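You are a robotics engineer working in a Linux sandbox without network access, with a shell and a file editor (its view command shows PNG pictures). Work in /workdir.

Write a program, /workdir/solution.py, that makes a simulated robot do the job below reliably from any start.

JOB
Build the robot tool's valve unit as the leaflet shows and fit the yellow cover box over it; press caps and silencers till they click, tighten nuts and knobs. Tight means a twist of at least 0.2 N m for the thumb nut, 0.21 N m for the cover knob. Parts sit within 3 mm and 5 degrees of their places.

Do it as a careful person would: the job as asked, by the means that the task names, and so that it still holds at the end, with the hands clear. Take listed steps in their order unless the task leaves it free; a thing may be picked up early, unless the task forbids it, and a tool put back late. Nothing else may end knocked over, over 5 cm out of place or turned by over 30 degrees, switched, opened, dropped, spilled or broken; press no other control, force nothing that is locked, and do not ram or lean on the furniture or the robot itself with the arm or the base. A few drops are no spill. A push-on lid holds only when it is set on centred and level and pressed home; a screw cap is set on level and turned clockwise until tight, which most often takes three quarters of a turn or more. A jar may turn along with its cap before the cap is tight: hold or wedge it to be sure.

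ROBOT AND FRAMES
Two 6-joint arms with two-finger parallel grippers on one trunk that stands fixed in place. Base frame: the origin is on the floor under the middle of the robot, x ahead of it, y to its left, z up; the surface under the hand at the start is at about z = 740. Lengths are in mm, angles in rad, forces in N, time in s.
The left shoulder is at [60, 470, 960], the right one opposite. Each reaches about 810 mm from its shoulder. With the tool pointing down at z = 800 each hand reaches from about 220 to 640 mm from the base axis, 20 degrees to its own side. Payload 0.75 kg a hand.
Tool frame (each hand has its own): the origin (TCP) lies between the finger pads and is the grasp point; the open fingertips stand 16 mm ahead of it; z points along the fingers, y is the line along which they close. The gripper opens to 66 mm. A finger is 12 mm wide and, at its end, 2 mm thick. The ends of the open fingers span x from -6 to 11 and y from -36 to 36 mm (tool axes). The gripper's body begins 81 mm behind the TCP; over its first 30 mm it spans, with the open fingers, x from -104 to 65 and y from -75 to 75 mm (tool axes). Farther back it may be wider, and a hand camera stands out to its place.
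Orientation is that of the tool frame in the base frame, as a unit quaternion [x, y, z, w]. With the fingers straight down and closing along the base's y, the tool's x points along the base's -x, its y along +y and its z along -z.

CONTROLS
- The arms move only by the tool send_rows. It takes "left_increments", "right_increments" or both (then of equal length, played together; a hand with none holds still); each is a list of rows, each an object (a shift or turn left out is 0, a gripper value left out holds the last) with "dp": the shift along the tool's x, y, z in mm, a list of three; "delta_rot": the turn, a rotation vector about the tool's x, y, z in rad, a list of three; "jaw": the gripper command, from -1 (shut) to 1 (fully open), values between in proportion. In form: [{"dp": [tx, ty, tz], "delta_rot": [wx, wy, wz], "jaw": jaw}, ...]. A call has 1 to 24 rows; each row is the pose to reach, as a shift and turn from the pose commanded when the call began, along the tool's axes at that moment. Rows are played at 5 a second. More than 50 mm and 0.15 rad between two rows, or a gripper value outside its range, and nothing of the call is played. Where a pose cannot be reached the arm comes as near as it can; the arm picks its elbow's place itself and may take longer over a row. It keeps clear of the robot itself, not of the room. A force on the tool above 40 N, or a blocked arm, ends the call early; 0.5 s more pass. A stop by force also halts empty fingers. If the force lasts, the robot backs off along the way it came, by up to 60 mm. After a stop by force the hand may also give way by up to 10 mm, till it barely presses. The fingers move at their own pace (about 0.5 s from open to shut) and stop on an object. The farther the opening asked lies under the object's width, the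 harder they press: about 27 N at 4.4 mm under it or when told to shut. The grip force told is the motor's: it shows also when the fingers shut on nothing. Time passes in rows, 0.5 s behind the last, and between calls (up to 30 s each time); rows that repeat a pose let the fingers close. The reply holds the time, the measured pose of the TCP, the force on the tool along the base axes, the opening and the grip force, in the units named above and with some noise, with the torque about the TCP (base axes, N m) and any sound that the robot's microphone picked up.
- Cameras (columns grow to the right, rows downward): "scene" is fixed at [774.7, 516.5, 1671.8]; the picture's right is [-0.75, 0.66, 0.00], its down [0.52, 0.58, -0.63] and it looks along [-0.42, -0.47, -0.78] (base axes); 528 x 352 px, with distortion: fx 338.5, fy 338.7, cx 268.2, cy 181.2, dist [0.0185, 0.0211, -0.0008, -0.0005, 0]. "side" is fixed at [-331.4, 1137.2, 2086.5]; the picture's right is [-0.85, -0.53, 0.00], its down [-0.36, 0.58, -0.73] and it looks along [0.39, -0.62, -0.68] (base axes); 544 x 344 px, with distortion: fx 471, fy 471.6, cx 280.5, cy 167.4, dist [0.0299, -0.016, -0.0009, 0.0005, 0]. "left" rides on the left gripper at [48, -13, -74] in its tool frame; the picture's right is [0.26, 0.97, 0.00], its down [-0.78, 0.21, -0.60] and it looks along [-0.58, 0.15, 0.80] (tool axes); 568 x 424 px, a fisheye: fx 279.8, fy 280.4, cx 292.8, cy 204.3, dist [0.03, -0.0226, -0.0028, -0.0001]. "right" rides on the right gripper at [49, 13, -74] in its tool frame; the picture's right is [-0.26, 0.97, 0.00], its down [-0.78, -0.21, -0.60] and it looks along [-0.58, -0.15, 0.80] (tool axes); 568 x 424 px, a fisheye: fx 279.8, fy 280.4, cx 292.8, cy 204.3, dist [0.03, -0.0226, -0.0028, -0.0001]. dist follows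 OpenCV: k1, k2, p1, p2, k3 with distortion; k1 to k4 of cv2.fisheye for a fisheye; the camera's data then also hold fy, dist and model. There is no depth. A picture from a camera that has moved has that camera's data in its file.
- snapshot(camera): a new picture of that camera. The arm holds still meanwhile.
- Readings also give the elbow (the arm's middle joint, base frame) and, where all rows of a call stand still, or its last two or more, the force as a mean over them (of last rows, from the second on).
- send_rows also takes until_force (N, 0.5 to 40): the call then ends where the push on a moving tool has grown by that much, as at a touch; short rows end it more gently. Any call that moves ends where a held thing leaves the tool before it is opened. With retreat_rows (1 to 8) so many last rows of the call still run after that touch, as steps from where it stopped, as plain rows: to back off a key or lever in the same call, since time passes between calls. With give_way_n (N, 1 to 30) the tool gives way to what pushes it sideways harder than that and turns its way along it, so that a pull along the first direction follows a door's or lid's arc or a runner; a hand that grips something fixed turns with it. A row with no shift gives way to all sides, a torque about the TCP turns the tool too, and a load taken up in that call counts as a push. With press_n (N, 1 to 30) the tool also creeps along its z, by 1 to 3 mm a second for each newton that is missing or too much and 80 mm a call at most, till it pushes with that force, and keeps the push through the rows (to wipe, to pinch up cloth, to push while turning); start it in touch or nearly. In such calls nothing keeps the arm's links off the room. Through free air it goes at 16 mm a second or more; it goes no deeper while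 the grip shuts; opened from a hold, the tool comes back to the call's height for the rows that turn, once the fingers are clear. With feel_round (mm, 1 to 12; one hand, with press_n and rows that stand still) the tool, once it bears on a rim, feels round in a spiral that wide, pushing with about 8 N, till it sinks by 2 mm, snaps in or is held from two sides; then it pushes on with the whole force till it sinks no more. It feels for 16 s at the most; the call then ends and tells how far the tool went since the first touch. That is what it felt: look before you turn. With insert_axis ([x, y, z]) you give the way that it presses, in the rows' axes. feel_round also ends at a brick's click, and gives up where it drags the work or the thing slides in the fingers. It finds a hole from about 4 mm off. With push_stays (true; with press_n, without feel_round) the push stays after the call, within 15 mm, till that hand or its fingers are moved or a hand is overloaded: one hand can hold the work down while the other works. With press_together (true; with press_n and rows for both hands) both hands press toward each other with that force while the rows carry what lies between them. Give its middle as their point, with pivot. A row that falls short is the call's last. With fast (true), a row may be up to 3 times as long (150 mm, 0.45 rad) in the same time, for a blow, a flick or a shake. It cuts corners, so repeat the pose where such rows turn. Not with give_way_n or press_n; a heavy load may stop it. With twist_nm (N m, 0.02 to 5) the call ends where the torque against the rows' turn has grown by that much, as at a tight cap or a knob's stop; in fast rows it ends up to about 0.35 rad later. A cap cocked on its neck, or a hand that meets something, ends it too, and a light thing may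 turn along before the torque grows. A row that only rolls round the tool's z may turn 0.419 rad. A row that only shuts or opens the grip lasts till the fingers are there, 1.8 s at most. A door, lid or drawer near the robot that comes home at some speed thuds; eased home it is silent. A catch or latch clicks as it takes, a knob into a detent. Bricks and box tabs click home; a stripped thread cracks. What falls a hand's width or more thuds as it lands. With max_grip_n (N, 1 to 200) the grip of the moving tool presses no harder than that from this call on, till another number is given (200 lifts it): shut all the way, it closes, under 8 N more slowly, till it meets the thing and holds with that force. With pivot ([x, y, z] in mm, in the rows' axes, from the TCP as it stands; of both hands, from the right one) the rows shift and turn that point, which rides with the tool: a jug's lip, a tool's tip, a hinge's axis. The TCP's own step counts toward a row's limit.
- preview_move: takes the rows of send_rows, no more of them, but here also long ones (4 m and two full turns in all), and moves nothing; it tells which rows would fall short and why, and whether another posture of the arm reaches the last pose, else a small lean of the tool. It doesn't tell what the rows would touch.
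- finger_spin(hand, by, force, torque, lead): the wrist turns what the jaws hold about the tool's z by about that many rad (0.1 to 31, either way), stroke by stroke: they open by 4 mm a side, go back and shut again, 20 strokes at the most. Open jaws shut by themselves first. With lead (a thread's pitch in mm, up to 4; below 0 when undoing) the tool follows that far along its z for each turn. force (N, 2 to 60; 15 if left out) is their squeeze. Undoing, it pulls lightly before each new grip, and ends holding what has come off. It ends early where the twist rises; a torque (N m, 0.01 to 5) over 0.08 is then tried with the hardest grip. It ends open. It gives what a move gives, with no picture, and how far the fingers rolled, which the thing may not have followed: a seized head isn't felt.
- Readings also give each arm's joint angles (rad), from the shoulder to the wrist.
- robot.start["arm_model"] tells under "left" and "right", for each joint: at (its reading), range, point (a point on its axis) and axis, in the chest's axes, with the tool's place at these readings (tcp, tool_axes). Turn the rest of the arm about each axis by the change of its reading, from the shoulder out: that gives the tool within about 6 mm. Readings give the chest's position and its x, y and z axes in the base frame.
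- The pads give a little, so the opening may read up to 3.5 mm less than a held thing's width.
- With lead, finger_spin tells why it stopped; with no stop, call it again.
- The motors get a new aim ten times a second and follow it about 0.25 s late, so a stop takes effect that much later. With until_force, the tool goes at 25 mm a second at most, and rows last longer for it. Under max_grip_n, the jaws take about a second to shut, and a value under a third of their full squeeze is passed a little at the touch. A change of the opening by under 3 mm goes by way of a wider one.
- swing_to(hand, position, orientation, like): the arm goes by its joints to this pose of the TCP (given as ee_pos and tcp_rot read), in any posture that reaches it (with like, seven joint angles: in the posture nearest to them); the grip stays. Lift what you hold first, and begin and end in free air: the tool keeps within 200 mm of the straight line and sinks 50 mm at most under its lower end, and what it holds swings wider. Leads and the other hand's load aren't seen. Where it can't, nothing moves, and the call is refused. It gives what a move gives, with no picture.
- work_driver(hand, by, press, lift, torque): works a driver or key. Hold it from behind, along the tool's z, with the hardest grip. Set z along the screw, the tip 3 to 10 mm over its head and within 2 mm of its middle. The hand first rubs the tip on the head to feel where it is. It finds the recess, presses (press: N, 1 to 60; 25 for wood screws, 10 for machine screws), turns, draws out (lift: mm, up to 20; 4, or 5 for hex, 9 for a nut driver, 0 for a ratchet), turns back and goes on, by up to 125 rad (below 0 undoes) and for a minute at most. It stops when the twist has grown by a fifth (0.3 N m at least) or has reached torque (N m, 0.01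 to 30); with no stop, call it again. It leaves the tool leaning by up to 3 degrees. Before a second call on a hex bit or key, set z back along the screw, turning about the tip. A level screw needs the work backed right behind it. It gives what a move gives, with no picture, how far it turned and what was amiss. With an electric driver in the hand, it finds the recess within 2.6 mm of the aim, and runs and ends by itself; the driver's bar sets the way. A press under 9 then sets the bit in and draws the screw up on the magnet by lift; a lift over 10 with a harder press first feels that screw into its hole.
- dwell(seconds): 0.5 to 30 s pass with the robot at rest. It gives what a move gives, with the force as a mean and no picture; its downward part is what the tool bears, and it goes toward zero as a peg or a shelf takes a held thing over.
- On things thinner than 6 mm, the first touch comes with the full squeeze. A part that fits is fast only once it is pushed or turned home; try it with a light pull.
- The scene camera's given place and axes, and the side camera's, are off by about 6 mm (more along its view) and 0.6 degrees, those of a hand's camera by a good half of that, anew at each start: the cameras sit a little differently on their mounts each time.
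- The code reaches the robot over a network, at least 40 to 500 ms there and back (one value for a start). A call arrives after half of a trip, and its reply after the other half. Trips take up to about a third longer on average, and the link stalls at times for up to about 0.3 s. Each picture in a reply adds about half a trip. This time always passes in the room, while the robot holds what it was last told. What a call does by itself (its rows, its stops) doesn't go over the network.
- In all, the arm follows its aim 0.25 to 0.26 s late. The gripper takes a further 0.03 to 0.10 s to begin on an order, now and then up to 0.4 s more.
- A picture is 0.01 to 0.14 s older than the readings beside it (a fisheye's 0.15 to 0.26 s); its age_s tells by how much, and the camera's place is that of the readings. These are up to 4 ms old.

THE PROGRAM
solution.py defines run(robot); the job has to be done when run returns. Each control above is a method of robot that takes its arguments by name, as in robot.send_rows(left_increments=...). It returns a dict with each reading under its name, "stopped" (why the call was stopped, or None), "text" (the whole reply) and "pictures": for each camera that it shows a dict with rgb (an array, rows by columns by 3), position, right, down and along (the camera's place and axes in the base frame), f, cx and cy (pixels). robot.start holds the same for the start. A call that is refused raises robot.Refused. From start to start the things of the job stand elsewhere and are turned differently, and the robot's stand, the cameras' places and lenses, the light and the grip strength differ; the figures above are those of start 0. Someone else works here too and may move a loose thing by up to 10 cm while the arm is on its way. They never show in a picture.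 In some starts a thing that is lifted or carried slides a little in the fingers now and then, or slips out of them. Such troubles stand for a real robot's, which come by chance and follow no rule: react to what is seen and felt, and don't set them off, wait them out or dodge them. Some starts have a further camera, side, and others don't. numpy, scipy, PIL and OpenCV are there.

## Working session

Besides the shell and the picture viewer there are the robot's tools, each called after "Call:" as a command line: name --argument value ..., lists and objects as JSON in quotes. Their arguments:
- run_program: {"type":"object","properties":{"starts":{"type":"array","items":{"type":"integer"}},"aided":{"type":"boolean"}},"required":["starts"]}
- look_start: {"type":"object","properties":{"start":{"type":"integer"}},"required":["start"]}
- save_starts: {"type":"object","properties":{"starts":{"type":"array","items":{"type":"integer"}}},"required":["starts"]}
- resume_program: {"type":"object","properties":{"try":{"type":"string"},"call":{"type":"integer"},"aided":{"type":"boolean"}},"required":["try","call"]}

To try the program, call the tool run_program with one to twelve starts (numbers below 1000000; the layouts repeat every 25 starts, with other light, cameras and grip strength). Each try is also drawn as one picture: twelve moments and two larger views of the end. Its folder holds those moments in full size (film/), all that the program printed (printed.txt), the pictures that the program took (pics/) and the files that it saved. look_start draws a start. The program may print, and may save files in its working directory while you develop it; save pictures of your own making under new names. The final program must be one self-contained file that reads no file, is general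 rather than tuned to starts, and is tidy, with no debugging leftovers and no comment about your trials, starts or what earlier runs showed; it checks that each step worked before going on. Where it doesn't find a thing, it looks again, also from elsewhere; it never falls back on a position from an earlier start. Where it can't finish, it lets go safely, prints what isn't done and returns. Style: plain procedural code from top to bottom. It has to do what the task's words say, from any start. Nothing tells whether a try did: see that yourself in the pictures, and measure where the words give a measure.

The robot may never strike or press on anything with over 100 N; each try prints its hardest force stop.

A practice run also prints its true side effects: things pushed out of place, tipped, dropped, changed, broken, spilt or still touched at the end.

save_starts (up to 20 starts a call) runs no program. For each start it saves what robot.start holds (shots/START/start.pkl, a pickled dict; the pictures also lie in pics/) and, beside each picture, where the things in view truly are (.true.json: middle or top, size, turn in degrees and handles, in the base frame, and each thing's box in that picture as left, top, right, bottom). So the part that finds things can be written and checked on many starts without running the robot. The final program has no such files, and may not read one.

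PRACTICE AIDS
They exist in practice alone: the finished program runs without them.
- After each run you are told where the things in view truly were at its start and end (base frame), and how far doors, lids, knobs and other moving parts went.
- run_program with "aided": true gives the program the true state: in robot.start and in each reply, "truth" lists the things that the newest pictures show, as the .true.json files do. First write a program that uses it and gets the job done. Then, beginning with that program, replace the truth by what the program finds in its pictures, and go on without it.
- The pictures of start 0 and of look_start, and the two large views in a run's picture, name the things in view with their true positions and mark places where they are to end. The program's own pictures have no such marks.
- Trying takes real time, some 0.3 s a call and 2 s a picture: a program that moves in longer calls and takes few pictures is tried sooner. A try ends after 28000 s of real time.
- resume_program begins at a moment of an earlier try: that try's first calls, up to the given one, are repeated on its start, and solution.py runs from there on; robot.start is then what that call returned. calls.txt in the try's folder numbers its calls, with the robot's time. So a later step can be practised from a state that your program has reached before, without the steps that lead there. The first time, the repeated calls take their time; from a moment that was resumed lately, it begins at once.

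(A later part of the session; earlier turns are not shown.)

```bash
cd /workdir && cat src/e_arm.py
```

```text
# ------------------------------------------------------------------ the arms' geometry and its calibration

HANDS = ("left", "right")
SHOULDER = dict(left=np.array([60.0, 470, 960]), right=np.array([60.0, -470, 960]))
UPPER_ARM, FOREARM, HAND_LENGTH = np.array([60.0, 0, 300]), 300.0, 199.7
JOINT_LOW = np.array([-2.6, -1.2, 0.36, -1.5, 0.12, -2.95])
JOINT_HIGH = np.array([2.6, 1.2217, 3.0, 1.5, 2.17, 2.95])
CALIBRATION_SPREAD = np.array([2.5 * DEG] * 6 + [2.5, 2.5, 4.5] + [0.35 * DEG] * 3)


def tool_at(hand, joints):
    upper = about(2, joints[..., 0]) @ about(1, joints[..., 1])
    fore = upper @ about(1, joints[..., 2])
    frames = np.zeros(joints.shape[:-1] + (4, 4))
    frames[..., :3, :3] = fore @ about(2, joints[..., 3]) @ about(1, joints[..., 4]) @ about(2, joints[..., 5])
    frames[..., :3, 3] = SHOULDER[hand] + upper @ UPPER_ARM + FOREARM * fore[..., 2] + HAND_LENGTH * frames[..., :3, 2]
    frames[..., 3, 3] = 1
    return frames


def joints_at(hand, frames):
    """The joint angles for tool poses; too far away, the elbow comes out straight."""
    wrist = frames[..., :3, 3] - HAND_LENGTH * frames[..., :3, 2] - SHOULDER[hand]
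    upper, crook = length(UPPER_ARM), np.arctan2(UPPER_ARM[0], UPPER_ARM[2])
    bend = np.arccos(np.clip(((wrist ** 2).sum(-1) - upper ** 2 - FOREARM ** 2) / (2 * upper * FOREARM), -1, 1))
    swing = np.arctan2(wrist[..., 1], wrist[..., 0])
    lean = (np.arctan2(np.hypot(wrist[..., 0], wrist[..., 1]), wrist[..., 2])
            - np.arctan2(FOREARM * np.sin(bend), upper + FOREARM * np.cos(bend)))
    rest = np.swapaxes(about(2, swing) @ about(1, lean + bend), -1, -2) @ frames[..., :3, :3]
    return np.stack([swing, lean - crook, bend + crook, np.arctan2(rest[..., 1, 2], rest[..., 0, 2]),
                     np.arccos(np.clip(rest[..., 2, 2], -1, 1)), np.arctan2(rest[..., 2, 1], -rest[..., 2, 0])], -1)


def slack(arm, frames):
    """By how many rad true tool poses keep off the nearest joint limit; below zero they are out of reach."""
    joints = joints_at(arm["hand"], frames) - arm["errors"][:6]
    return np.minimum(joints - JOINT_LOW, JOINT_HIGH - joints).min(-1)


def tool_of(arm):
    """Where the tool truly is."""
    return tool_at(arm["hand"], arm["joints"] + arm["errors"][:6])


def mount_of(arm, errors):
    return arm["mount"] @ pose(errors[6:9], errors[9:])


def camera_at(arm, joints):
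    return tool_at(arm["hand"], joints + arm["errors"][:6]) @ mount_of(arm, arm["errors"])


def gaps(frames):
    """Shifts and small turns by which poses differ from no move."""
    skew = frames[..., :3, :3] - np.swapaxes(frames[..., :3, :3], -1, -2)
    return np.concatenate([frames[..., :3, 3], skew[..., [2, 0, 1], [1, 2, 0]] / 2], -1)


def sighting(found, view, centre, floor):
    """What a fit says of the camera's pose, with its weight; centre is where the fit's leeway was set."""
    blur = np.diag(np.repeat(floor, 3) ** 2)
    return dict(joints=view["joints"], seen=inverse(view["pose"]) @ found["pose"] @ centre, centre=centre,
                weight=np.linalg.cholesky(np.linalg.inv(found["doubt"] + blur)))


def misfits(arm, errors, place):
    """For each of an arm's sightings, how badly it agrees with these errors and this place of the fixture."""
    mount = mount_of(arm, errors)
    rows = [gaps(inverse(sight["centre"]) @ mount @ sight["seen"]) @ sight["weight"] for sight in arm["finger_sights"]]
    if arm["sights"]:
        joints, seen, weight = (np.array([sight[key] for sight in arm["sights"]]) for key in ("joints", "seen", "weight"))
        fixture = pose((place[0], place[1], TABLE_Z), Z * place[2]) @ arm["sights"][0]["centre"]
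        off = gaps(inverse(fixture) @ tool_at(arm["hand"], joints + errors[:6]) @ mount @ seen)
        rows += list(np.einsum("ni,nij->nj", off, weight))
    return np.reshape(rows, (-1, 6))


def calibrate(job):
    """Finds the joints' offsets, the cameras' mounts and the fixture's place from all sightings."""
    spread = np.concatenate([CALIBRATION_SPREAD, CALIBRATION_SPREAD, (40, 40, 0.12 * DEG)])
    expected = np.concatenate([np.zeros(24), job["fixture_guess"][:2], [0]])
    values = np.concatenate([job["left"]["errors"], job["right"]["errors"], job["fixture"][:2, 3], turn_of(job["fixture"])[2:]])
    for tolerance in (1e3, 20, 5, 5):
        normal, pull = np.diag(spread ** -2.0), (values - expected) / spread ** 2
        for first, hand in zip((0, 12), HANDS):
            own = np.r_[first:first + 12, 24:27]
            tried = np.array([misfits(job[hand], each[:12], each[12:])
                              for each in np.vstack([values[own], values[own] + np.diag(spread[own] / 1000)])])
            weight = np.repeat(1 / (1 + (tried[0] ** 2).sum(1) / tolerance ** 2), 6)
            slope = (tried[1:] - tried[0]).reshape(15, -1) * 1000 / spread[own, None]
            normal[np.ix_(own, own)] += (slope * weight) @ slope.T
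            pull[own] += slope @ (weight * tried[0].ravel())
        values = values - np.linalg.solve(normal, pull)
    job["left"]["errors"], job["right"]["errors"] = values[:12], values[12:24]
    job["fixture"] = pose((values[24], values[25], TABLE_Z), Z * values[26])


# ------------------------------------------------------------------ moving

OPEN = 66.0


def read_pose(reply, hand):
    return pose(reply[hand + "_ee_pos"], Rotation.from_quat(reply[hand + "_tcp_rot"]).as_matrix())


def camera_pose(picture):
    axes = np.array([picture["right"], picture["down"], picture["along"]]).T
    return pose(picture["position"], Rotation.from_matrix(axes).as_matrix())


def new_arm(start, hand):
    read = read_pose(start, hand)
    return dict(hand=hand, joints=joints_at(hand, read), command=joints_at(hand, read), sag=np.zeros(6), rub=np.ones(6), errors=np.zeros(12), opening=OPEN,
                width=OPEN, mount=inverse(read) @ camera_pose(start["pictures"][hand]), sights=[], finger_sights=[],
                held=None, table=None, parked=False, watching=False)


def joint_play(joints):
    """How far the command has to lead each joint before its friction yields."""
    load = 0.55 * np.sin(joints[1] + 0.2) + 0.45 * np.sin(joints[1] + joints[2])
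    return np.array([2.6, 3.5 + 11.5 * max(load, 0.2), 8.0, 3.3, 3.6, 3.2]) / 1000


def note(job, reply):
    for hand in HANDS:
        job[hand].update(joints=joints_at(hand, read_pose(reply, hand)), width=reply[hand + "_width"])
    return reply


def play(job, arm, path, opening=None, learn=True, **options):
    """Sends the tool along true poses, leading each joint by its play so that it keeps to them.

    The play's two ends are learnt from where the joints come to rest.
    """
    hand, reply = arm["hand"], None
    arm["opening"] = arm["opening"] if opening is None else opening
    for first in range(0, len(path), 24):
        back, rows, start = inverse(tool_at(hand, arm["command"])), [], arm["joints"]
        former = start
        side = np.clip((arm["command"] - start - arm["sag"]) / (joint_play(start) * arm["rub"]), -1, 1)
        first_side = side
        for joints in joints_at(hand, np.array(path[first:first + 24])) - arm["errors"][:6]:
            side, former = np.clip(side + (joints - former) / 0.0005, -1, 1), joints
            arm["command"] = joints + arm["sag"] + side * joint_play(joints) * arm["rub"]
            step = back @ tool_at(hand, arm["command"])
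            rows.append(dict(dp=step[:3, 3].tolist(), delta_rot=turn_of(step).tolist(), jaw=2 * arm["opening"] / OPEN - 1))
        reply = note(job, job["robot"].send_rows(**{hand + "_increments": rows}, **options))
        LOG.append(dict(hand=hand, start=start, goal=former, side=side, first_side=first_side, command=arm["command"], joints=arm["joints"], sag=arm["sag"], rub=arm["rub"], reply=reply, rows=len(rows)))  # DEV
        if learn and not reply["stopped"]:
            short = (former - arm["joints"]) * (abs(side) > 0.9)
            turned_back = (side * first_side < 0) & (length(former - start) < 0.15)
            rub = np.clip(arm["rub"] + turned_back * 0.3 * side * short / joint_play(former), 0.5, 1.6)
            arm["sag"] = arm["sag"] + 0.85 * short - side * (rub - arm["rub"]) * joint_play(former)
            arm["rub"] = rub
        trace_call(job, arm, path[min(first + 23, len(path) - 1)], reply, options)  # DEV
        if reply["stopped"]:
            break
    return reply


def between(arm, start, goal, pace=32.0):
    """Poses on the way to a goal, with all joints turning evenly."""
    ends = joints_at(arm["hand"], np.array([start, goal]))
    fine = tool_at(arm["hand"], np.linspace(*ends, 21))
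    steps = gaps(np.linalg.inv(fine[:-1]) @ fine[1:]).reshape(-1, 2, 3)
    count = int(20 * (np.linalg.norm(steps, axis=2) / (pace, 0.105)).max()) + 1
    return list(tool_at(arm["hand"], np.linspace(*ends, count + 1)[1:]))


def straight(start, goal, pace):
    """Poses on the straight line to a goal nearby."""
    shift, turn = goal[:3, 3] - start[:3, 3], turn_of(goal @ inverse(start))
    count = int(max(length(shift) / pace, length(turn) / 0.08)) + 1
    return [shifted(turned(start, share * turn, start[:3, 3]), share * shift) for share in np.arange(1, count + 1) / count]


def within_reach(arm, frame, margin=0.04):
    """The pose drawn in or pushed out as far as it takes to be reached."""
    out = unit((frame[:3, 3] - SHOULDER[arm["hand"]]) * (1, 1, 0))
    shifts = sorted(range(-200, 120, 8), key=abs)
    frames = np.array([shifted(frame, out * shift) for shift in shifts])
    return frames[np.argmax(np.minimum(slack(arm, frames), margin))]


def settle(job, arm, goal, tolerance=0.8, tries=5):
    """Corrects the tool till it reads within a tolerance of the goal; returns what is left."""
    for _ in range(tries):
        if off_by(tool_of(arm), goal) < tolerance:
            break
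        play(job, arm, straight(tool_of(arm), goal, 15))
    return off_by(tool_of(arm), goal)


def off_by(frame, goal):
    """The gap between two poses in mm, with height and turn counting less."""
    gap = frame[:3, 3] - goal[:3, 3]
    return length(np.concatenate([gap * (1, 1, 0.5), 35 * turn_of(inverse(goal) @ frame)]))


def look(job, arm):
    """A new picture of a hand's camera, placed by the calibration."""
    picture = job["robot"].snapshot(camera=arm["hand"])["pictures"][arm["hand"]]
    joints = joints_at(arm["hand"], camera_pose(picture) @ inverse(arm["mount"]))
    view = make_view(picture, camera_at(arm, joints), arm["table"])
    view.update(joints=joints, hand=arm["hand"], width=arm["width"])
    arm["table"] = view["table"]
    trace_picture(job, arm, picture, view)  # DEV
    return view


def own_fingers(job, view):
    arm = job[view["hand"]]
    return fingers(round(view["width"])), view["pose"] @ inverse(mount_of(arm, arm["errors"]))
```

```bash
cd /workdir && cat src/f_plan.py src/g_survey.py
```

```text
# ------------------------------------------------------------------ keeping clear of things

MAP_LOW, MAP_SHAPE = np.array([40.0, -790]), (900, 1580)
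MARGINS = (0, 1, 2, 4, 7, 12, 18)
PARKED = dict(left=tool_pose((290, 500, 1010)), right=tool_pose((290, -500, 1010)))


def scene_of(job, *without):
    """Everything that stands on the table, as (model, pose)."""
    scene = [(FIXTURE, job["fixture"]), (ROBOT_BASE, np.eye(4))] + job["others"]
    return scene + [(part["kind"]["model"], part["pose"]) for part in job["parts"] if not any(part is one for one in without)]


def height_map(scene):
    """For every square mm of the table, how high a point must be to keep each of the margins."""
    top = np.zeros(MAP_SHAPE, np.int16)
    for model, frame in scene:
        for piece in model:
            corners = carry(frame, piece["corners"])[:, :2] - MAP_LOW
            low, high = np.clip([corners.min(0), corners.max(0) + 1], 0, MAP_SHAPE).astype(int)
            cells = np.moveaxis(np.mgrid[low[0]:high[0], low[1]:high[1]], 0, -1) + MAP_LOW
            normals = piece["planes"][:, :3] @ frame[:3, :3].T
            rise = np.where(abs(normals[:, 2]) < 1e-6, 1e-6, normals[:, 2])
            heights = (normals @ frame[:3, 3] - piece["planes"][:, 3] - cells @ normals[:, :2].T) / rise - TABLE_Z
            roof, floor = heights[..., rise > 0].min(-1), heights[..., rise < 0].max(-1)
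            patch = top[low[0]:high[0], low[1]:high[1]]
            patch[:] = np.maximum(patch, np.where(roof >= floor, 4 * roof, 0))
    levels = np.zeros(MAP_SHAPE + (len(MARGINS),), np.int16)
    for margin in range(MARGINS[-1] + 1):
        if margin in MARGINS:
            levels[..., MARGINS.index(margin)] = top + (2 if margin < 10 else 4) * margin
        top = cv2.dilate(top, cv2.getStructuringElement(cv2.MORPH_RECT if margin % 2 else cv2.MORPH_CROSS, (3, 3)))
    return levels


def room(heights, points):
    """The widest of the margins that all of a set of points keep; -1 where one touches."""
    cells = np.clip(points[..., :2] - MAP_LOW + 0.5, 0, np.array(MAP_SHAPE) - 1).astype(np.int32)
    clear = (heights[cells[..., 0], cells[..., 1]] <= 4 * (points[..., 2:] - TABLE_Z)).all(-2)
    return np.array((-1,) + MARGINS)[clear.sum(-1)]


def hand_points(opening):
    """Points all over the hand in the tool frame; its body is taken a little larger than it is."""
    tips = fingers(opening)[::3]
    body = [box((-34, 32), (-79, 79), (-104, -77), BLACK), box((-38, 38), (-40, 40), (-235, -104), BLACK),
            box((-108, -38), (-38, 38), (-150, -101), BLACK), box((32, 67), (-28, 28), (-102, -72), BLACK),
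            box((-31, 34), (-opening / 2 - 29, opening / 2 + 29), (-77, -42), BLACK)]
    return np.concatenate([piece["points"] for piece in tips] + [skin(tips, 4.5)["points"], skin(body, 8)["points"]]
                          + [piece["points"][::3] for piece in body])


def hand_room(arm, heights, frames, opening, load=np.zeros((0, 3))):
    """The margin that hand, forearm and load keep at each of these tool poses."""
    own = np.concatenate([hand_points(round(opening)), load])
    around = np.array([(0, 0, -40), (25, 25, -30), (25, -25, -30), (-25, 25, -30), (-25, -25, -30)])
    found = [np.zeros(0)]
    for first in range(0, len(frames), 40):
        some = frames[first:first + 40]
        joints = joints_at(arm["hand"], some)
        along = (about(2, joints[:, 0]) @ about(1, joints[:, 1] + joints[:, 2]))[:, None, :, 2]
        forearm = (some[:, :3, 3] - HAND_LENGTH * some[:, :3, 2])[:, None] - along * np.arange(0, 240, 15)[:, None]
        points = [own @ some[:, :3, :3].transpose(0, 2, 1) + some[:, None, :3, 3]] + [forearm + step for step in around]
        found.append(room(heights, np.concatenate(points, 1)))
    return np.concatenate(found)


def route(arm, heights, goal, opening, load):
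    """A way to a pose: up, across as low as is safe, and down. None where there is none."""
    start, best = tool_of(arm), (0, None)
    for level in (0, 820, 850, 880, 910, 940, 970, 1000, 1030, 1060):
        high = [within_reach(arm, shifted(end, Z * (level - end[2, 3]))) if level > end[2, 3] + 8 else end for end in (start, goal)]
        across = between(arm, *high)
        up = straight(start, high[0], 25) + [high[0]] if high[0] is not start else []
        down = [high[1]] + straight(high[1], goal, 25) if high[1] is not goal else []
        path = np.array(up + across + down)
        slanted = [step for step in up + down if min(length(step[:2, 3] - end[:2, 3]) for end in (start, goal)) > 6]
        margin = hand_room(arm, heights, np.array(between(arm, *high, 14) + slanted), opening, load).min()
        if slack(arm, path).min() > min(0.005, slack(arm, start)) and margin > best[0]:
            best = (margin, list(path))
        if best[0] == MARGINS[-1]:
            break
    return best[1]


def travel(job, arm, goal, opening=None):
    """Takes the tool to a pose over the top of everything, the other arm out of the way; returns whether it got there."""
    other = job[HANDS[arm["hand"] == "left"]]
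    if not other["parked"] and goal is not PARKED[arm["hand"]] and not other["watching"]:
        travel(job, other, PARKED[other["hand"]])
    held = arm["held"]
    load = carry(held["in_hand"], np.concatenate([held["kind"]["skin"]["points"], held["kind"]["corners"]])) if held else np.zeros((0, 3))
    path = route(arm, height_map(scene_of(job, held)), goal, arm["width"] if held else OPEN, load)
    if path is None:
        say("no route", goal[:3, 3])  # DEV
        return False
    play(job, arm, path, opening)
    arm["parked"] = goal is PARKED[arm["hand"]]
    return length(tool_of(arm)[:3, 3] - goal[:3, 3]) < 25


# ------------------------------------------------------------------ choosing grips

ROOM_COST = {-1: np.inf, 0: 6.0, 1: 2.5, 2: 1.2, 4: 0.5, 7: 0.2, 12: 0.0, 18: 0.0}
TAKING, LEAVING = (16, 9), (10, 5)


def rise_for(kind, frame, tool):
    """How far above a grip the tool stops to look."""
    return max(carry(frame, kind["corners"])[:, 2].max() + 18 - carry(tool, (3, 0, 16))[2], 35)


def grip_costs(arm, heights, kind, frame, spares, lift, which=None):
    """For each grip on a part at this pose: the least cost, and the tool pose and opening that have it."""
    chosen = [kind["grips"][k] for k in (range(len(kind["grips"])) if which is None else which)]
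    tools = frame @ kind["turns"] @ np.array([grip["tool"] for grip in chosen])[:, None]
    free = np.minimum(slack(arm, tools), slack(arm, tools + np.outer((0, 0, lift, 0), (0, 0, 0, 1))))
    lean = np.arccos(np.clip(-tools[..., 2, 2], -1, 1))
    costs = np.where((free > 0.03) & (abs(tools[..., 2, 1]) < 0.5) & (lean < 68 * DEG), (lean / (40 * DEG)) ** 2, np.inf)
    costs += 3 * abs(tools[..., 2, 1]) + 8 * np.maximum(0.15 - free, 0) + 0.15 * abs(joints_at(arm["hand"], tools)[..., 5])
    widths = np.array([grip["width"] for grip in chosen])[:, None] + np.zeros(costs.shape)
    extra, openings = np.full(costs.shape, np.inf), np.zeros(costs.shape)
    for rank, spare in enumerate(spares):
        for width in np.unique(widths):
            some = np.isfinite(costs) & (widths == width) & (extra > 0.6 * rank)
            opening = min(width + spare, OPEN)
            tight = np.array([ROOM_COST[int(m)] for m in hand_room(arm, heights, tools[some], opening)]) + 0.6 * rank
            openings[some] = np.where(tight < extra[some], opening, openings[some])
            extra[some] = np.minimum(tight, extra[some])
    each, best = np.arange(len(chosen)), np.argmin(costs + extra, 1)
    return dict(cost=(costs + extra)[each, best], tool=tools[each, best], opening=openings[each, best])


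def free_spots(job, heights, part, count=14):
    """Poses at which a part could stand on open table, where the arms reach well."""
    taken = cv2.distanceTransform((heights[..., 0] == 0).astype(np.uint8), cv2.DIST_L2, 3)
    spots = np.mgrid[240:620:10, -430:500:10].reshape(2, -1).T
    space = taken[tuple((spots - MAP_LOW).astype(int).T)] - np.ptp(part["kind"]["corners"][:, :2], axis=0).max() / 2
    far = np.max([np.linalg.norm(spots - SHOULDER[hand][:2], axis=1) for hand in HANDS], 0)
    merit = np.where(space > 12, np.minimum(space, 45) - 0.12 * np.maximum(far, 560), -np.inf)
    chosen = []
    while len(chosen) < count and np.isfinite(merit.max()):
        chosen.append(spots[np.argmax(merit)])
        merit[np.linalg.norm(spots - chosen[-1], axis=1) < 45] = -np.inf
    yaws = [0] if part["kind"]["round"] else np.arange(0, 360 / len(part["kind"]["turns"]), 30)
    return [pose((x, y, TABLE_Z), Z * yaw * DEG) for x, y in chosen for yaw in yaws]


def plan_move(job, part, seat):
    """The best next move for a part: straight to its seat, or to a spot from which a new grip gets it there."""
    kind, heights = part["kind"], height_map(scene_of(job, part))
    own = np.array([grip["cost"] for grip in kind["grips"]])
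    steep = np.array([grip["tilt"] for grip in kind["grips"]]) / 30
    lift = kind["entry"] + 12
    take = {hand: grip_costs(job[hand], heights, kind, part["pose"], TAKING, 55) for hand in HANDS}
    give = {hand: grip_costs(job[hand], heights, kind, job["fixture"] @ seat, LEAVING, lift) for hand in HANDS}
    for hand in HANDS:
        give[hand]["cost"] += own + (kind["fixing"] == "screw") * 12 * np.sqrt(steep)
        take[hand]["cost"] += 0.3 * job[hand]["parked"]

    def move(cost, hand, grip, target, at_target, final):
        return dict(cost=cost, arm=job[hand], part=part, width=kind["grips"][grip]["width"], final=final, target=target,
                    take=inverse(part["pose"]) @ take[hand]["tool"][grip], opening=take[hand]["opening"][grip],
                    give=at_target[0], release=at_target[1])

    moves = []
    for hand in HANDS:
        total = take[hand]["cost"] + give[hand]["cost"]
        grip = np.argmin(total)
        moves.append(move(total[grip], hand, grip, job["fixture"] @ seat, (give[hand]["tool"][grip], give[hand]["opening"][grip]), True))
    firsts = {hand: cheapest(take[hand]["cost"] + own) for hand in HANDS}
    seconds = {hand: cheapest(give[hand]["cost"]) for hand in HANDS}
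    least = min((take[hand]["cost"] + own).min() for hand in HANDS) + min(give[hand]["cost"].min() for hand in HANDS)
    for spot in free_spots(job, heights, part):
        if min(each["cost"] for each in moves) <= least + REGRIP_COST + 1:
            break
        onward = min([30.0] + [(grip_costs(job[hand], heights, kind, spot, TAKING, 55, seconds[hand])["cost"]
                                + give[hand]["cost"][seconds[hand]]).min() for hand in HANDS if len(seconds[hand])])
        for hand in HANDS:
            if len(firsts[hand]):
                put = grip_costs(job[hand], heights, kind, spot, LEAVING, 45, firsts[hand])
                total = put["cost"] + (take[hand]["cost"] + own)[firsts[hand]] + onward + REGRIP_COST
                best = np.argmin(total)
                moves.append(move(total[best], hand, firsts[hand][best], spot, (put["tool"][best], put["opening"][best]), False))
    return min(moves, key=lambda each: each["cost"])


def cheapest(costs, count=8):
    order = np.argsort(costs)[:count]
    return order[np.isfinite(costs[order])]


REGRIP_COST = 5.0

# ------------------------------------------------------------------ finding the fixture

FIXTURE_CENTRE = pose((0, 0, 45))


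def guess_fixture(picture):
    """The fixture's rough place from the blue patch in a fixed camera's picture, or None."""
    view = dict(pose=camera_pose(picture), model=picture["model"], dist=picture["dist"],
                focal=np.array([picture["f"], picture["fy"]]), centre=np.array([picture["cx"], picture["cy"]]))
    grid = np.moveaxis(np.mgrid[200:700:4, -450:450:4, 760:761], 0, -1)[:, :, 0].astype(float)
    colours = cv2.remap(picture["rgb"], project(view, grid).astype(np.float32), None, cv2.INTER_LINEAR).astype(float)
    blue = (colours[..., 2] > 1.25 * colours[..., 0]) & (colours[..., 2] > 1.1 * colours[..., 1]) & (colours[..., 2] > 40)
    cover = cv2.blur(blue.astype(np.float32), (51, 67), borderType=cv2.BORDER_CONSTANT)
    return grid[cover > 0.97 * cover.max()].mean(0) if cover.max() > 0.15 else None


def fit_roughly(view, model, frame, around, centre, prior, reach):
    """Like fit, for a model that may lie many pixels off."""
    shift, _ = best_shift(view, model, frame, around, reach)
    pixel = project(view, carry(frame, centre))
    aimed = turned(frame, np.cross(rays(view, pixel), rays(view, pixel + shift)), view["pose"][:3, 3])
    return fit(view, model, aimed, around, prior, (12, 7, 3.5, 2), frame)


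def sight_fingers(job, view):
    """Learns how the camera sits on the hand from the fingers' outlines."""
    arm = job[view["hand"]]
    model, tool = own_fingers(job, view)
    centre = pose(carry(inverse(tool), view["pose"][:3, 3]))
    prior = leeway(tool @ centre, 4.0, 0.5 * DEG)
    best = dict(share=0.0)
    for start in itertools.product((0, -3, 3), (0,), (0, -3, 3)):
        found = fit_roughly(view, model, tool @ pose(start), [], (0, 0, -15), prior, 24)
        best = max(best, found, key=lambda each: each["share"])
        if best["share"] > 0.75:
            break
    say("fingers", best["share"], best["count"], gaps(inverse(tool @ centre) @ best["pose"] @ centre))  # DEV
    if best["share"] > 0.6:
        arm["finger_sights"].append(sighting(best, view, centre, (0.5, 0.15 * DEG)))


def sight_fixture(job, view):
    """Adds the fixture, as this picture shows it, to the calibration; returns whether it was found."""
    arm = job[view["hand"]]
    found = fit_roughly(view, FIXTURE, job["fixture"], [own_fingers(job, view)], (0, 0, 30),
                        leeway(job["fixture"] @ FIXTURE_CENTRE, 25, 4 * DEG), 21 if arm["sights"] else 54)
    say("fixture", found["share"], found["count"], gaps(inverse(job["fixture"] @ FIXTURE_CENTRE) @ found["pose"] @ FIXTURE_CENTRE) / [1, 1, 1, DEG, DEG, DEG])  # DEV
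    if found["share"] < 0.55 or found["count"] < 200:
        return False
    arm["sights"].append(sighting(found, view, FIXTURE_CENTRE, (0.25, 0.05 * DEG)))
    calibrate(job)
    return True


def aimed_at(arm, target, distance, yaw, tilt, slant=0.3):
    """The tool pose that shows a point at a distance, slant rad from the tool's z, in the clear above the fingers."""
    turn = tool_pose((0, 0, 0), yaw, tilt)
    eye = arm["mount"][:3, 3]
    way = Z * np.cos(slant) - unit(eye * (1, 1, 0)) * np.sin(slant)
    return shifted(turn, target - carry(turn, eye + distance * way))


def bearing(arm, point):
    """The direction from the shoulder to a point."""
    out = point - SHOULDER[arm["hand"]]
    return np.arctan2(out[1], out[0])


def calibration_tour(job, arm):
    """Looks at the fixture from several sides, since only that shows the offsets of the joints."""
    side = 1 if arm["hand"] == "left" else -1
    for yaw, tilt, distance in ((0, -8, 370), (20, 0, 320), (90, -5, 290), (100, 20, 300), (20, 30, 320), (-60, 15, 290)):
        middle = carry(job["fixture"], (0, 0, 40))
        goal = aimed_at(arm, middle, distance, bearing(arm, middle) + side * yaw * DEG, tilt * DEG, 0.27)
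        if travel(job, arm, within_reach(arm, goal)):
            view = look(job, arm)
            if len(arm["finger_sights"]) < 2:
                sight_fingers(job, view)
            sight_fixture(job, view)
```

```bash
cd /workdir && cat src/h_handle.py src/z_dev.py dev/sol_exp1.py dev/vis_head.py dev/vis.py dev/sheet.py
```

```text
# ------------------------------------------------------------------ taking a part and setting it down

def held_view(job, view, part):
    """Measures anew how the part sits in the hand; returns the share of its edges that were found."""
    arm, kind = job[view["hand"]], part["kind"]
    model, tool = own_fingers(job, view)
    expected = tool @ part["in_hand"]
    prior = leeway(tool @ pose(PAD), (3, 1.0, 2), np.array([1.5, 5, 1.5]) * DEG)
    found = fit_roughly(view, kind["model"], expected, [(model, tool)] + scene_of(job, part), kind["middle"], prior, 15)
    say("held", kind["name"], "%.2f" % found["share"], found["count"], gaps(inverse(prior["frame"]) @ found["pose"] @ inverse(expected) @ prior["frame"]) / [1, 1, 1, DEG, DEG, DEG], np.sqrt(np.diag(found["doubt"])) / [1, 1, 1, DEG, DEG, DEG])  # DEV
    trace_fit(view, kind["model"], found["pose"], [(model, tool)])  # DEV
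    if found["share"] > 0.4:
        part["in_hand"] = inverse(tool) @ found["pose"]
    return found["share"]


def fixture_seen(job, view, part):
    """The fixture's pose as this very picture shows it."""
    model, tool = own_fingers(job, view)
    around = [(model, tool)] + scene_of(job, part)[1:] + ([(part["kind"]["model"], tool @ part["in_hand"])] if part else [])
    prior = leeway(pose(view["pose"][:3, 3]), 3.0, 0.5 * DEG)
    found = fit_roughly(view, FIXTURE, job["fixture"], around, (0, 0, DECK), prior, 12)
    say("fixture", "%.2f" % found["share"], found["count"], gaps(inverse(prior["frame"]) @ found["pose"] @ inverse(job["fixture"]) @ prior["frame"]) / [1, 1, 1, DEG, DEG, DEG], np.sqrt(np.diag(found["doubt"])) / [1, 1, 1, DEG, DEG, DEG])  # DEV
    trace_fit(view, FIXTURE, found["pose"], around)  # DEV
    return found["pose"] if found["share"] > 0.45 and found["count"] > 60 else job["fixture"]


def lower(job, arm, goal, pace=8.0, **options):
    """Straight down, after first getting right above the goal."""
    above = shifted(goal, Z * (tool_of(arm)[2, 3] - goal[2, 3]))
    return play(job, arm, straight(above, goal, pace), **options)


def rise(job, arm, height):
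    now = tool_of(arm)
    return play(job, arm, straight(now, shifted(now, Z * height), 12))


def set_fingers(job, arm, opening, rows=1):
    """Opens or shuts the fingers with the arm at rest."""
    arm["opening"] = opening
    reply = note(job, job["robot"].send_rows(**{arm["hand"] + "_increments": [dict(jaw=2 * opening / OPEN - 1)] * rows}))
    trace_call(job, arm, tool_of(arm), reply, dict(fingers=opening))  # DEV
    return reply


def press(job, arm, force, rows=6, **options):
    """Pushes straight down with a force."""
    down = -tool_of(arm)[2, :3]
    reply = note(job, job["robot"].send_rows(**{arm["hand"] + "_increments": [dict(dp=[0, 0, 0])] * rows},
                                             press_n=force, insert_axis=down.tolist(), **options))
    trace_call(job, arm, tool_of(arm), reply, dict(options, press=force))  # DEV
    return reply


def pick(job, move):
    arm, part = move["arm"], move["part"]
    kind = part["kind"]
    tool = part["pose"] @ move["take"]
    if not travel(job, arm, shifted(tool, Z * rise_for(kind, part["pose"], tool)), OPEN):
        return False
    view = look(job, arm)
    around = [own_fingers(job, view)] + scene_of(job, part)
    prior = leeway(pose(carry(part["pose"], kind["middle"])), (8, 8, 0.8), np.array([0.5, 0.5, 0.1 if kind["round"] else 4]) * DEG)
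    found = fit_roughly(view, kind["model"], part["pose"], around, kind["middle"], prior, 30)
    say("part", kind["name"], "%.2f" % found["share"], found["count"], found["pose"][:3, 3] - part["pose"][:3, 3])  # DEV
    trace_fit(view, kind["model"], found["pose"], around)  # DEV
    part["pose"] = found["pose"]
    tool = part["pose"] @ move["take"]
    above = shifted(tool, Z * (rise_for(kind, part["pose"], tool) - 12))
    play(job, arm, straight(tool_of(arm), above, 12), move["opening"])
    settle(job, arm, above, 1.5, 3)
    lower(job, arm, tool)
    settle(job, arm, tool, 1.2, 3)
    set_fingers(job, arm, 0)
    part["in_hand"] = inverse(tool_of(arm)) @ part["pose"]
    part["in_hand"] = shifted(part["in_hand"], -Y * carry(part["in_hand"] @ move["take"], PAD)[1])
    arm["held"] = part
    rise(job, arm, 40)
    held_view(job, look(job, arm), part)
    return True


def put(job, move):
    arm, part = move["arm"], move["part"]
    kind = part["kind"]
    seat = move["give"] @ inverse(move["take"])
    entry = kind["entry"] if move["final"] else 0
    travel(job, arm, shifted(seat @ inverse(part["in_hand"]), Z * (entry + 20)))
    for height in (entry + 6, entry + 3):
        above = shifted(seat @ inverse(part["in_hand"]), Z * height)
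        play(job, arm, straight(tool_of(arm), above, 8))
        settle(job, arm, above, 0.6, 3)
        if height > entry + 4:
            view = look(job, arm)
            held_view(job, view, part)
            if move["final"]:
                seat = fixture_seen(job, view, part) @ inverse(job["fixture"]) @ seat
    goal = seat @ inverse(part["in_hand"])
    lower(job, arm, shifted(goal, -Z), 3.5)
    if move["final"]:
        press(job, arm, 15 if kind["fixing"] == "click" else 6)
        say("   left", (tool_of(arm)[:3, 3] - goal[:3, 3]).round(1))  # DEV
        if tool_of(arm)[2, 3] - goal[2, 3] > 2.5 and kind["fixing"] != "screw":
            look(job, arm)
            press(job, arm, 15 if kind["fixing"] == "click" else 8, feel_round=4)
            say("   left", (tool_of(arm)[:3, 3] - goal[:3, 3]).round(1))  # DEV
        view = look(job, arm)
        held_view(job, view, part)
        say("   seen", gaps(inverse(fixture_seen(job, view, part) @ inverse(job["fixture"]) @ move["give"] @ inverse(move["take"])) @ own_fingers(job, view)[1] @ part["in_hand"]) / [1, 1, 1, DEG, DEG, DEG])  # DEV
        if kind["fixing"] == "screw":
            for _ in range(2):
                reply = note(job, job["robot"].finger_spin(hand=arm["hand"], by=31, force=15, torque=0.3, lead=1.5))
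                trace_call(job, arm, goal, reply, "spin")  # DEV
    set_fingers(job, arm, move["release"])
    part.update(pose=move["give"] @ inverse(move["take"]), placed=move["final"])
    arm["held"] = None
    rise(job, arm, rise_for(kind, part["pose"], goal))
    look(job, arm)
import os,pickle,time,sys
LOG=[]; _log=None
def say(*a):
    global _log
    if _log is None: _log=open('trace.txt','w'); np.set_printoptions(precision=2,suppress=True,linewidth=200)
    print(*a,file=_log,flush=True)
def extra(r):
    keys=('time_s','left_','right_','chest','left joints','right joints')
    return ' | '.join(l for l in r['text'].split('\n') if l.strip() and not l.startswith(keys))
def trace_call(job,arm,goal,reply,options):
    job['calls']=job.get('calls',0)+1; h=arm['hand']; T=tool_of(arm)
    say('  #%d t=%.0f %s'%(job['calls'],reply['time_s'],h[0]),T[:3,3].round(1),'off',(T[:3,3]-goal[:3,3]).round(1),'%.1f deg'%(length(turn_of(inverse(goal)@T))/DEG),'F',np.round(reply[h+'_contact_force']),'w',reply[h+'_width'],'g',reply[h+'_finger_force'],options or '',reply['stopped'] or '',extra(reply))
def trace_picture(job,arm,picture,view):
    job['calls']=job.get('calls',0)+1; n=job['npic']=job.get('npic',-1)+1; view['n']=n
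    os.makedirs('v',exist_ok=True)
    keep={k:v for k,v in job.items() if k not in('robot','views','heights')}
    pickle.dump(dict(picture=picture,joints=view['joints'],hand=arm['hand'],width=arm['width'],pose=view['pose'],job=strip(keep)),open('v/%03d.pkl'%n,'wb'))
    say('  #%d picture %d %s'%(job['calls'],n,arm['hand']))
def strip(x):
    if isinstance(x,dict): return {k:(v['name'] if k=='kind' else [f for m,f in v] if k=='others' else strip(v)) for k,v in x.items() if k not in('model','edges','view','sights')}
    if isinstance(x,list): return [strip(v) for v in x]
    return x
def trace_fit(view,model,frame,around):
    if 'n' not in view: return
    if 'im' not in view: view['im']=np.clip(view['rgb'],0,255).astype(np.uint8)
    e=outline(view,model,frame,around,3.0)
    for u in np.round(project(view,carry(frame,e['points']))).astype(int): view['im'][u[1],u[0]]=(255,0,255)
    cv2.imwrite('v/%03d.png'%view['n'],view['im'][:,:,::-1])
NAMES={'air valve':VALVE,'exhaust silencer':SILENCER,'blanking block':BLOCK,'clamp bar':BAR,'thumb nut':NUT,'solenoid coil':COIL,'coil cap':CAP,'yellow cover':COVER,'cover knob':KNOB}
def truth_parts(th):
    out=[]
    for t in th:
        k=NAMES[t['name']]; F=pose((*t['centre'][:2],740),Z*(t['yaw']+90)*DEG)
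        out.append(dict(kind=k,pose=F@(k['rests'][0] if t['tilt']<30 else k['rests'][-1]),placed=False,truth=t))
    return out
exec(open('/workdir/dev/vis_head.py').read())
def run(robot):
    s=int(os.getcwd().split('start')[-1])
    job=dict(robot=robot,**{h:new_arm(robot.start,h) for h in HANDS})
    g=guess_fixture(robot.start['pictures']['scene']); job['fixture_guess']=np.array([g[0],g[1],0]); job['fixture']=pose((g[0],g[1],TABLE_Z))
    job['parts']=truth_parts(robot.start['truth']); job['others']=[]
    for h in HANDS: calibration_tour(job,job[h])
    job['others']=[(RACK,job['fixture']@pose((93.5,300,0))),(LEAFLET,job['fixture']@pose((245,-20,0)))]+[(BAR_REST,p['pose']) for p in job['parts'] if p['kind'] is BAR]
    for k in STEPS[:4]:
        for seat in k['seats']:
            c=[p for p in job['parts'] if p['kind'] is k and not p['placed']]
            if not c: continue
            for n in range(3):
                m=plan_move(job,c[0],seat); say('== plan',k['name'],m['arm']['hand'],m['cost'],m['final'],m['width'],'tilt',angle_between(m['give'][:3,2],-Z)/DEG)
                if not np.isfinite(m['cost']): break
                if pick(job,m): put(job,m)
                if m['final']: break
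    for h in HANDS: travel(job,job[h],PARKED[h])
import sys,glob; sys.path.insert(0,'/workdir/dev')
for f in sorted(glob.glob('/workdir/src/[a-z]_*.py')): exec(compile(open(f).read(),f,'exec'))
exec(open('/workdir/dev/vis_head.py').read())
from cam import load,tile,camR
import pickle,time
np.set_printoptions(precision=2,suppress=True,linewidth=170)
def draw(view,model,frame,around=[],im=None,col=(255,0,255),k=2):
    if im is None: im=cv2.resize(np.clip(view['rgb'],0,255).astype(np.uint8),None,fx=k,fy=k,interpolation=cv2.INTER_CUBIC)
    e=outline(view,model,frame,around,2.0)
    for p in project(view,carry(frame,e['points'])):
        u=np.round((p+.5)*k-.5).astype(int); im[max(u[1],0):u[1]+1+(k>2),max(u[0],0):u[0]+1+(k>2)]=col
    return im
def readpose(r,h): return pose(r[h+'_ee_pos'],Rotation.from_quat(r[h+'_tcp_rot']).as_matrix())
def fitdims(make,par,obs,free=None,iters=5,sig=3.0,reaches=(3,2),verbose=True):
    """obs: dict(view,frame,around,prior,expected,arg)"""
    par=dict(par); par0=dict(par); free=free or list(par)
    for it in range(iters):
        H=np.eye(len(free))/sig**2; g=np.array([(par[k]-par0[k])/sig**2 for k in free]); rms=[]
        cache={}
        for o in obs:
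            a=o.get('arg')
            if a not in cache: cache[a]=(make(par,a),[make({**par,k:par[k]+.02},a) for k in free])
            m,ms=cache[a]
            o.setdefault('expected',o['frame'])
            r=fit(o['view'],m,o['frame'],o.get('around',[]),o['prior'],reaches,o['expected'])
            o['frame']=r['pose']; o['r']=r
            if r['count']<8 or r['share']<.3: continue
            e=r['edges']; w=r['weight']*(2.5*.5)**2
            def miss(mm,fr):
                P=np.zeros((len(e['tags']),3))
                for i in np.unique(e['tags'][:,0]):
                    k=e['tags'][:,0]==i; j=e['tags'][k,1]; c=mm[i]['corners']; en=m[i]['ends'][j]
                    P[k]=c[en[:,0]]+m[i]['share'][j]*(c[en[:,1]]-c[en[:,0]])
                return ((project(o['view'],carry(fr,P))-r['target'])*e['normals']).sum(1)
            m0=miss(m,r['pose']); rms.append(np.sqrt((w*m0**2).sum()/w.sum()))
            Jp=np.array([(miss(x,r['pose'])-m0)/.02 for x in ms])
            ax=o['prior']['frame']; sp=o['prior']['spread']
            Jx=np.array([(miss(m,ax@pose(d[:3],d[3:])@inverse(ax)@r['pose'])-m0)/d.sum() for d in np.diag([.02]*3+[2e-4]*3)])
            st=inverse(ax)@r['pose']@inverse(o['expected'])@ax; st=np.r_[st[:3,3],turn_of(st)]
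            Hx=(Jx*w)@Jx.T+np.diag(sp**-2.); C=(Jp*w)@Jx.T; gx=Jx@(w*m0)+st/sp**2
            H+=(Jp*w)@Jp.T-C@np.linalg.solve(Hx,C.T); g+=Jp@(w*m0)-C@np.linalg.solve(Hx,gx)
        d=-np.linalg.solve(H,g)
        for k,x in zip(free,d): par[k]+=float(np.clip(x,-1.5,1.5))
        if verbose: print(it,len(rms),'rms %.2f'%np.mean(rms),'share %.2f'%np.mean([o['r']['share'] for o in obs]),'step %.2f'%abs(d).max())
    sd=np.sqrt(np.diag(np.linalg.inv(H)))
    print({k:round(par[k],2) for k in par}); print('sd',{k:round(float(s),2) for k,s in zip(free,sd)})
    return par
def startpic(s,h):
    d=pickle.load(open(f'/workdir/shots/{s}/start.pkl','rb')); c=d['pictures'][h]; c['read']=d; c['hand']=h; return c
def V(c,T=None,former=None): return make_view(c,pose(c['position'],camR(c)) if T is None else T,former)

def say(*a): 
    if VERB: print(*a)
VERB=False
def rawviews(run): return [pickle.load(open(f,'rb')) for f in sorted(glob.glob(f'/workdir/runs/{run}/v/*.pkl'))]
def mkview(job,d):
    arm=job[d['hand']]; v=make_view(d['picture'],camera_at(arm,d['joints']),arm['table']); arm['table']=v['table']
    v.update(joints=d['joints'],hand=d['hand'],width=d['width']); return v
def freshjob(R):
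    j=R[0]['job']; job=dict(fixture_guess=j['fixture_guess'],fixture=pose((*j['fixture_guess'][:2],740)))
    for h in HANDS: job[h]=dict(j[h],errors=np.zeros(12),sights=[],finger_sights=[],table=None)
    return job
U=np.r_[[DEG]*6,1,1,1,[DEG]*3]
import sys,cv2,pickle,os,numpy as np
sys.path.insert(0,'/workdir/dev'); from cam import tile
run=sys.argv[1]; ims=[]; crop=os.environ.get('CROP')
for a in sys.argv[2:]:
    r=run
    if ':' in a: r,a=a.split(':')
    for n in (range(int(a.split('-')[0]),int(a.split('-')[1])+1) if '-' in a else [int(a)]):
        f=f'/workdir/runs/{r}/v/{n:03d}'
        if not os.path.exists(f+'.pkl'): continue
        im=cv2.imread(f+'.png')[:,:,::-1] if os.path.exists(f+'.png') and not os.environ.get('RAW') else pickle.load(open(f+'.pkl','rb'))['picture']['rgb']
        im=(255*(im/255.)**.75).astype(np.uint8)
        if crop: x0,y0,x1,y1=map(int,crop.split(',')); im=im[y0:y1,x0:x1]
        im=np.ascontiguousarray(im); cv2.putText(im,str(n),(4,16),0,.55,(255,255,0),2); ims.append(im)
n=int(os.environ.get('N',3)); tile(ims,n,'/workdir/tmp/a.png',float(os.environ.get('K',1)))
```

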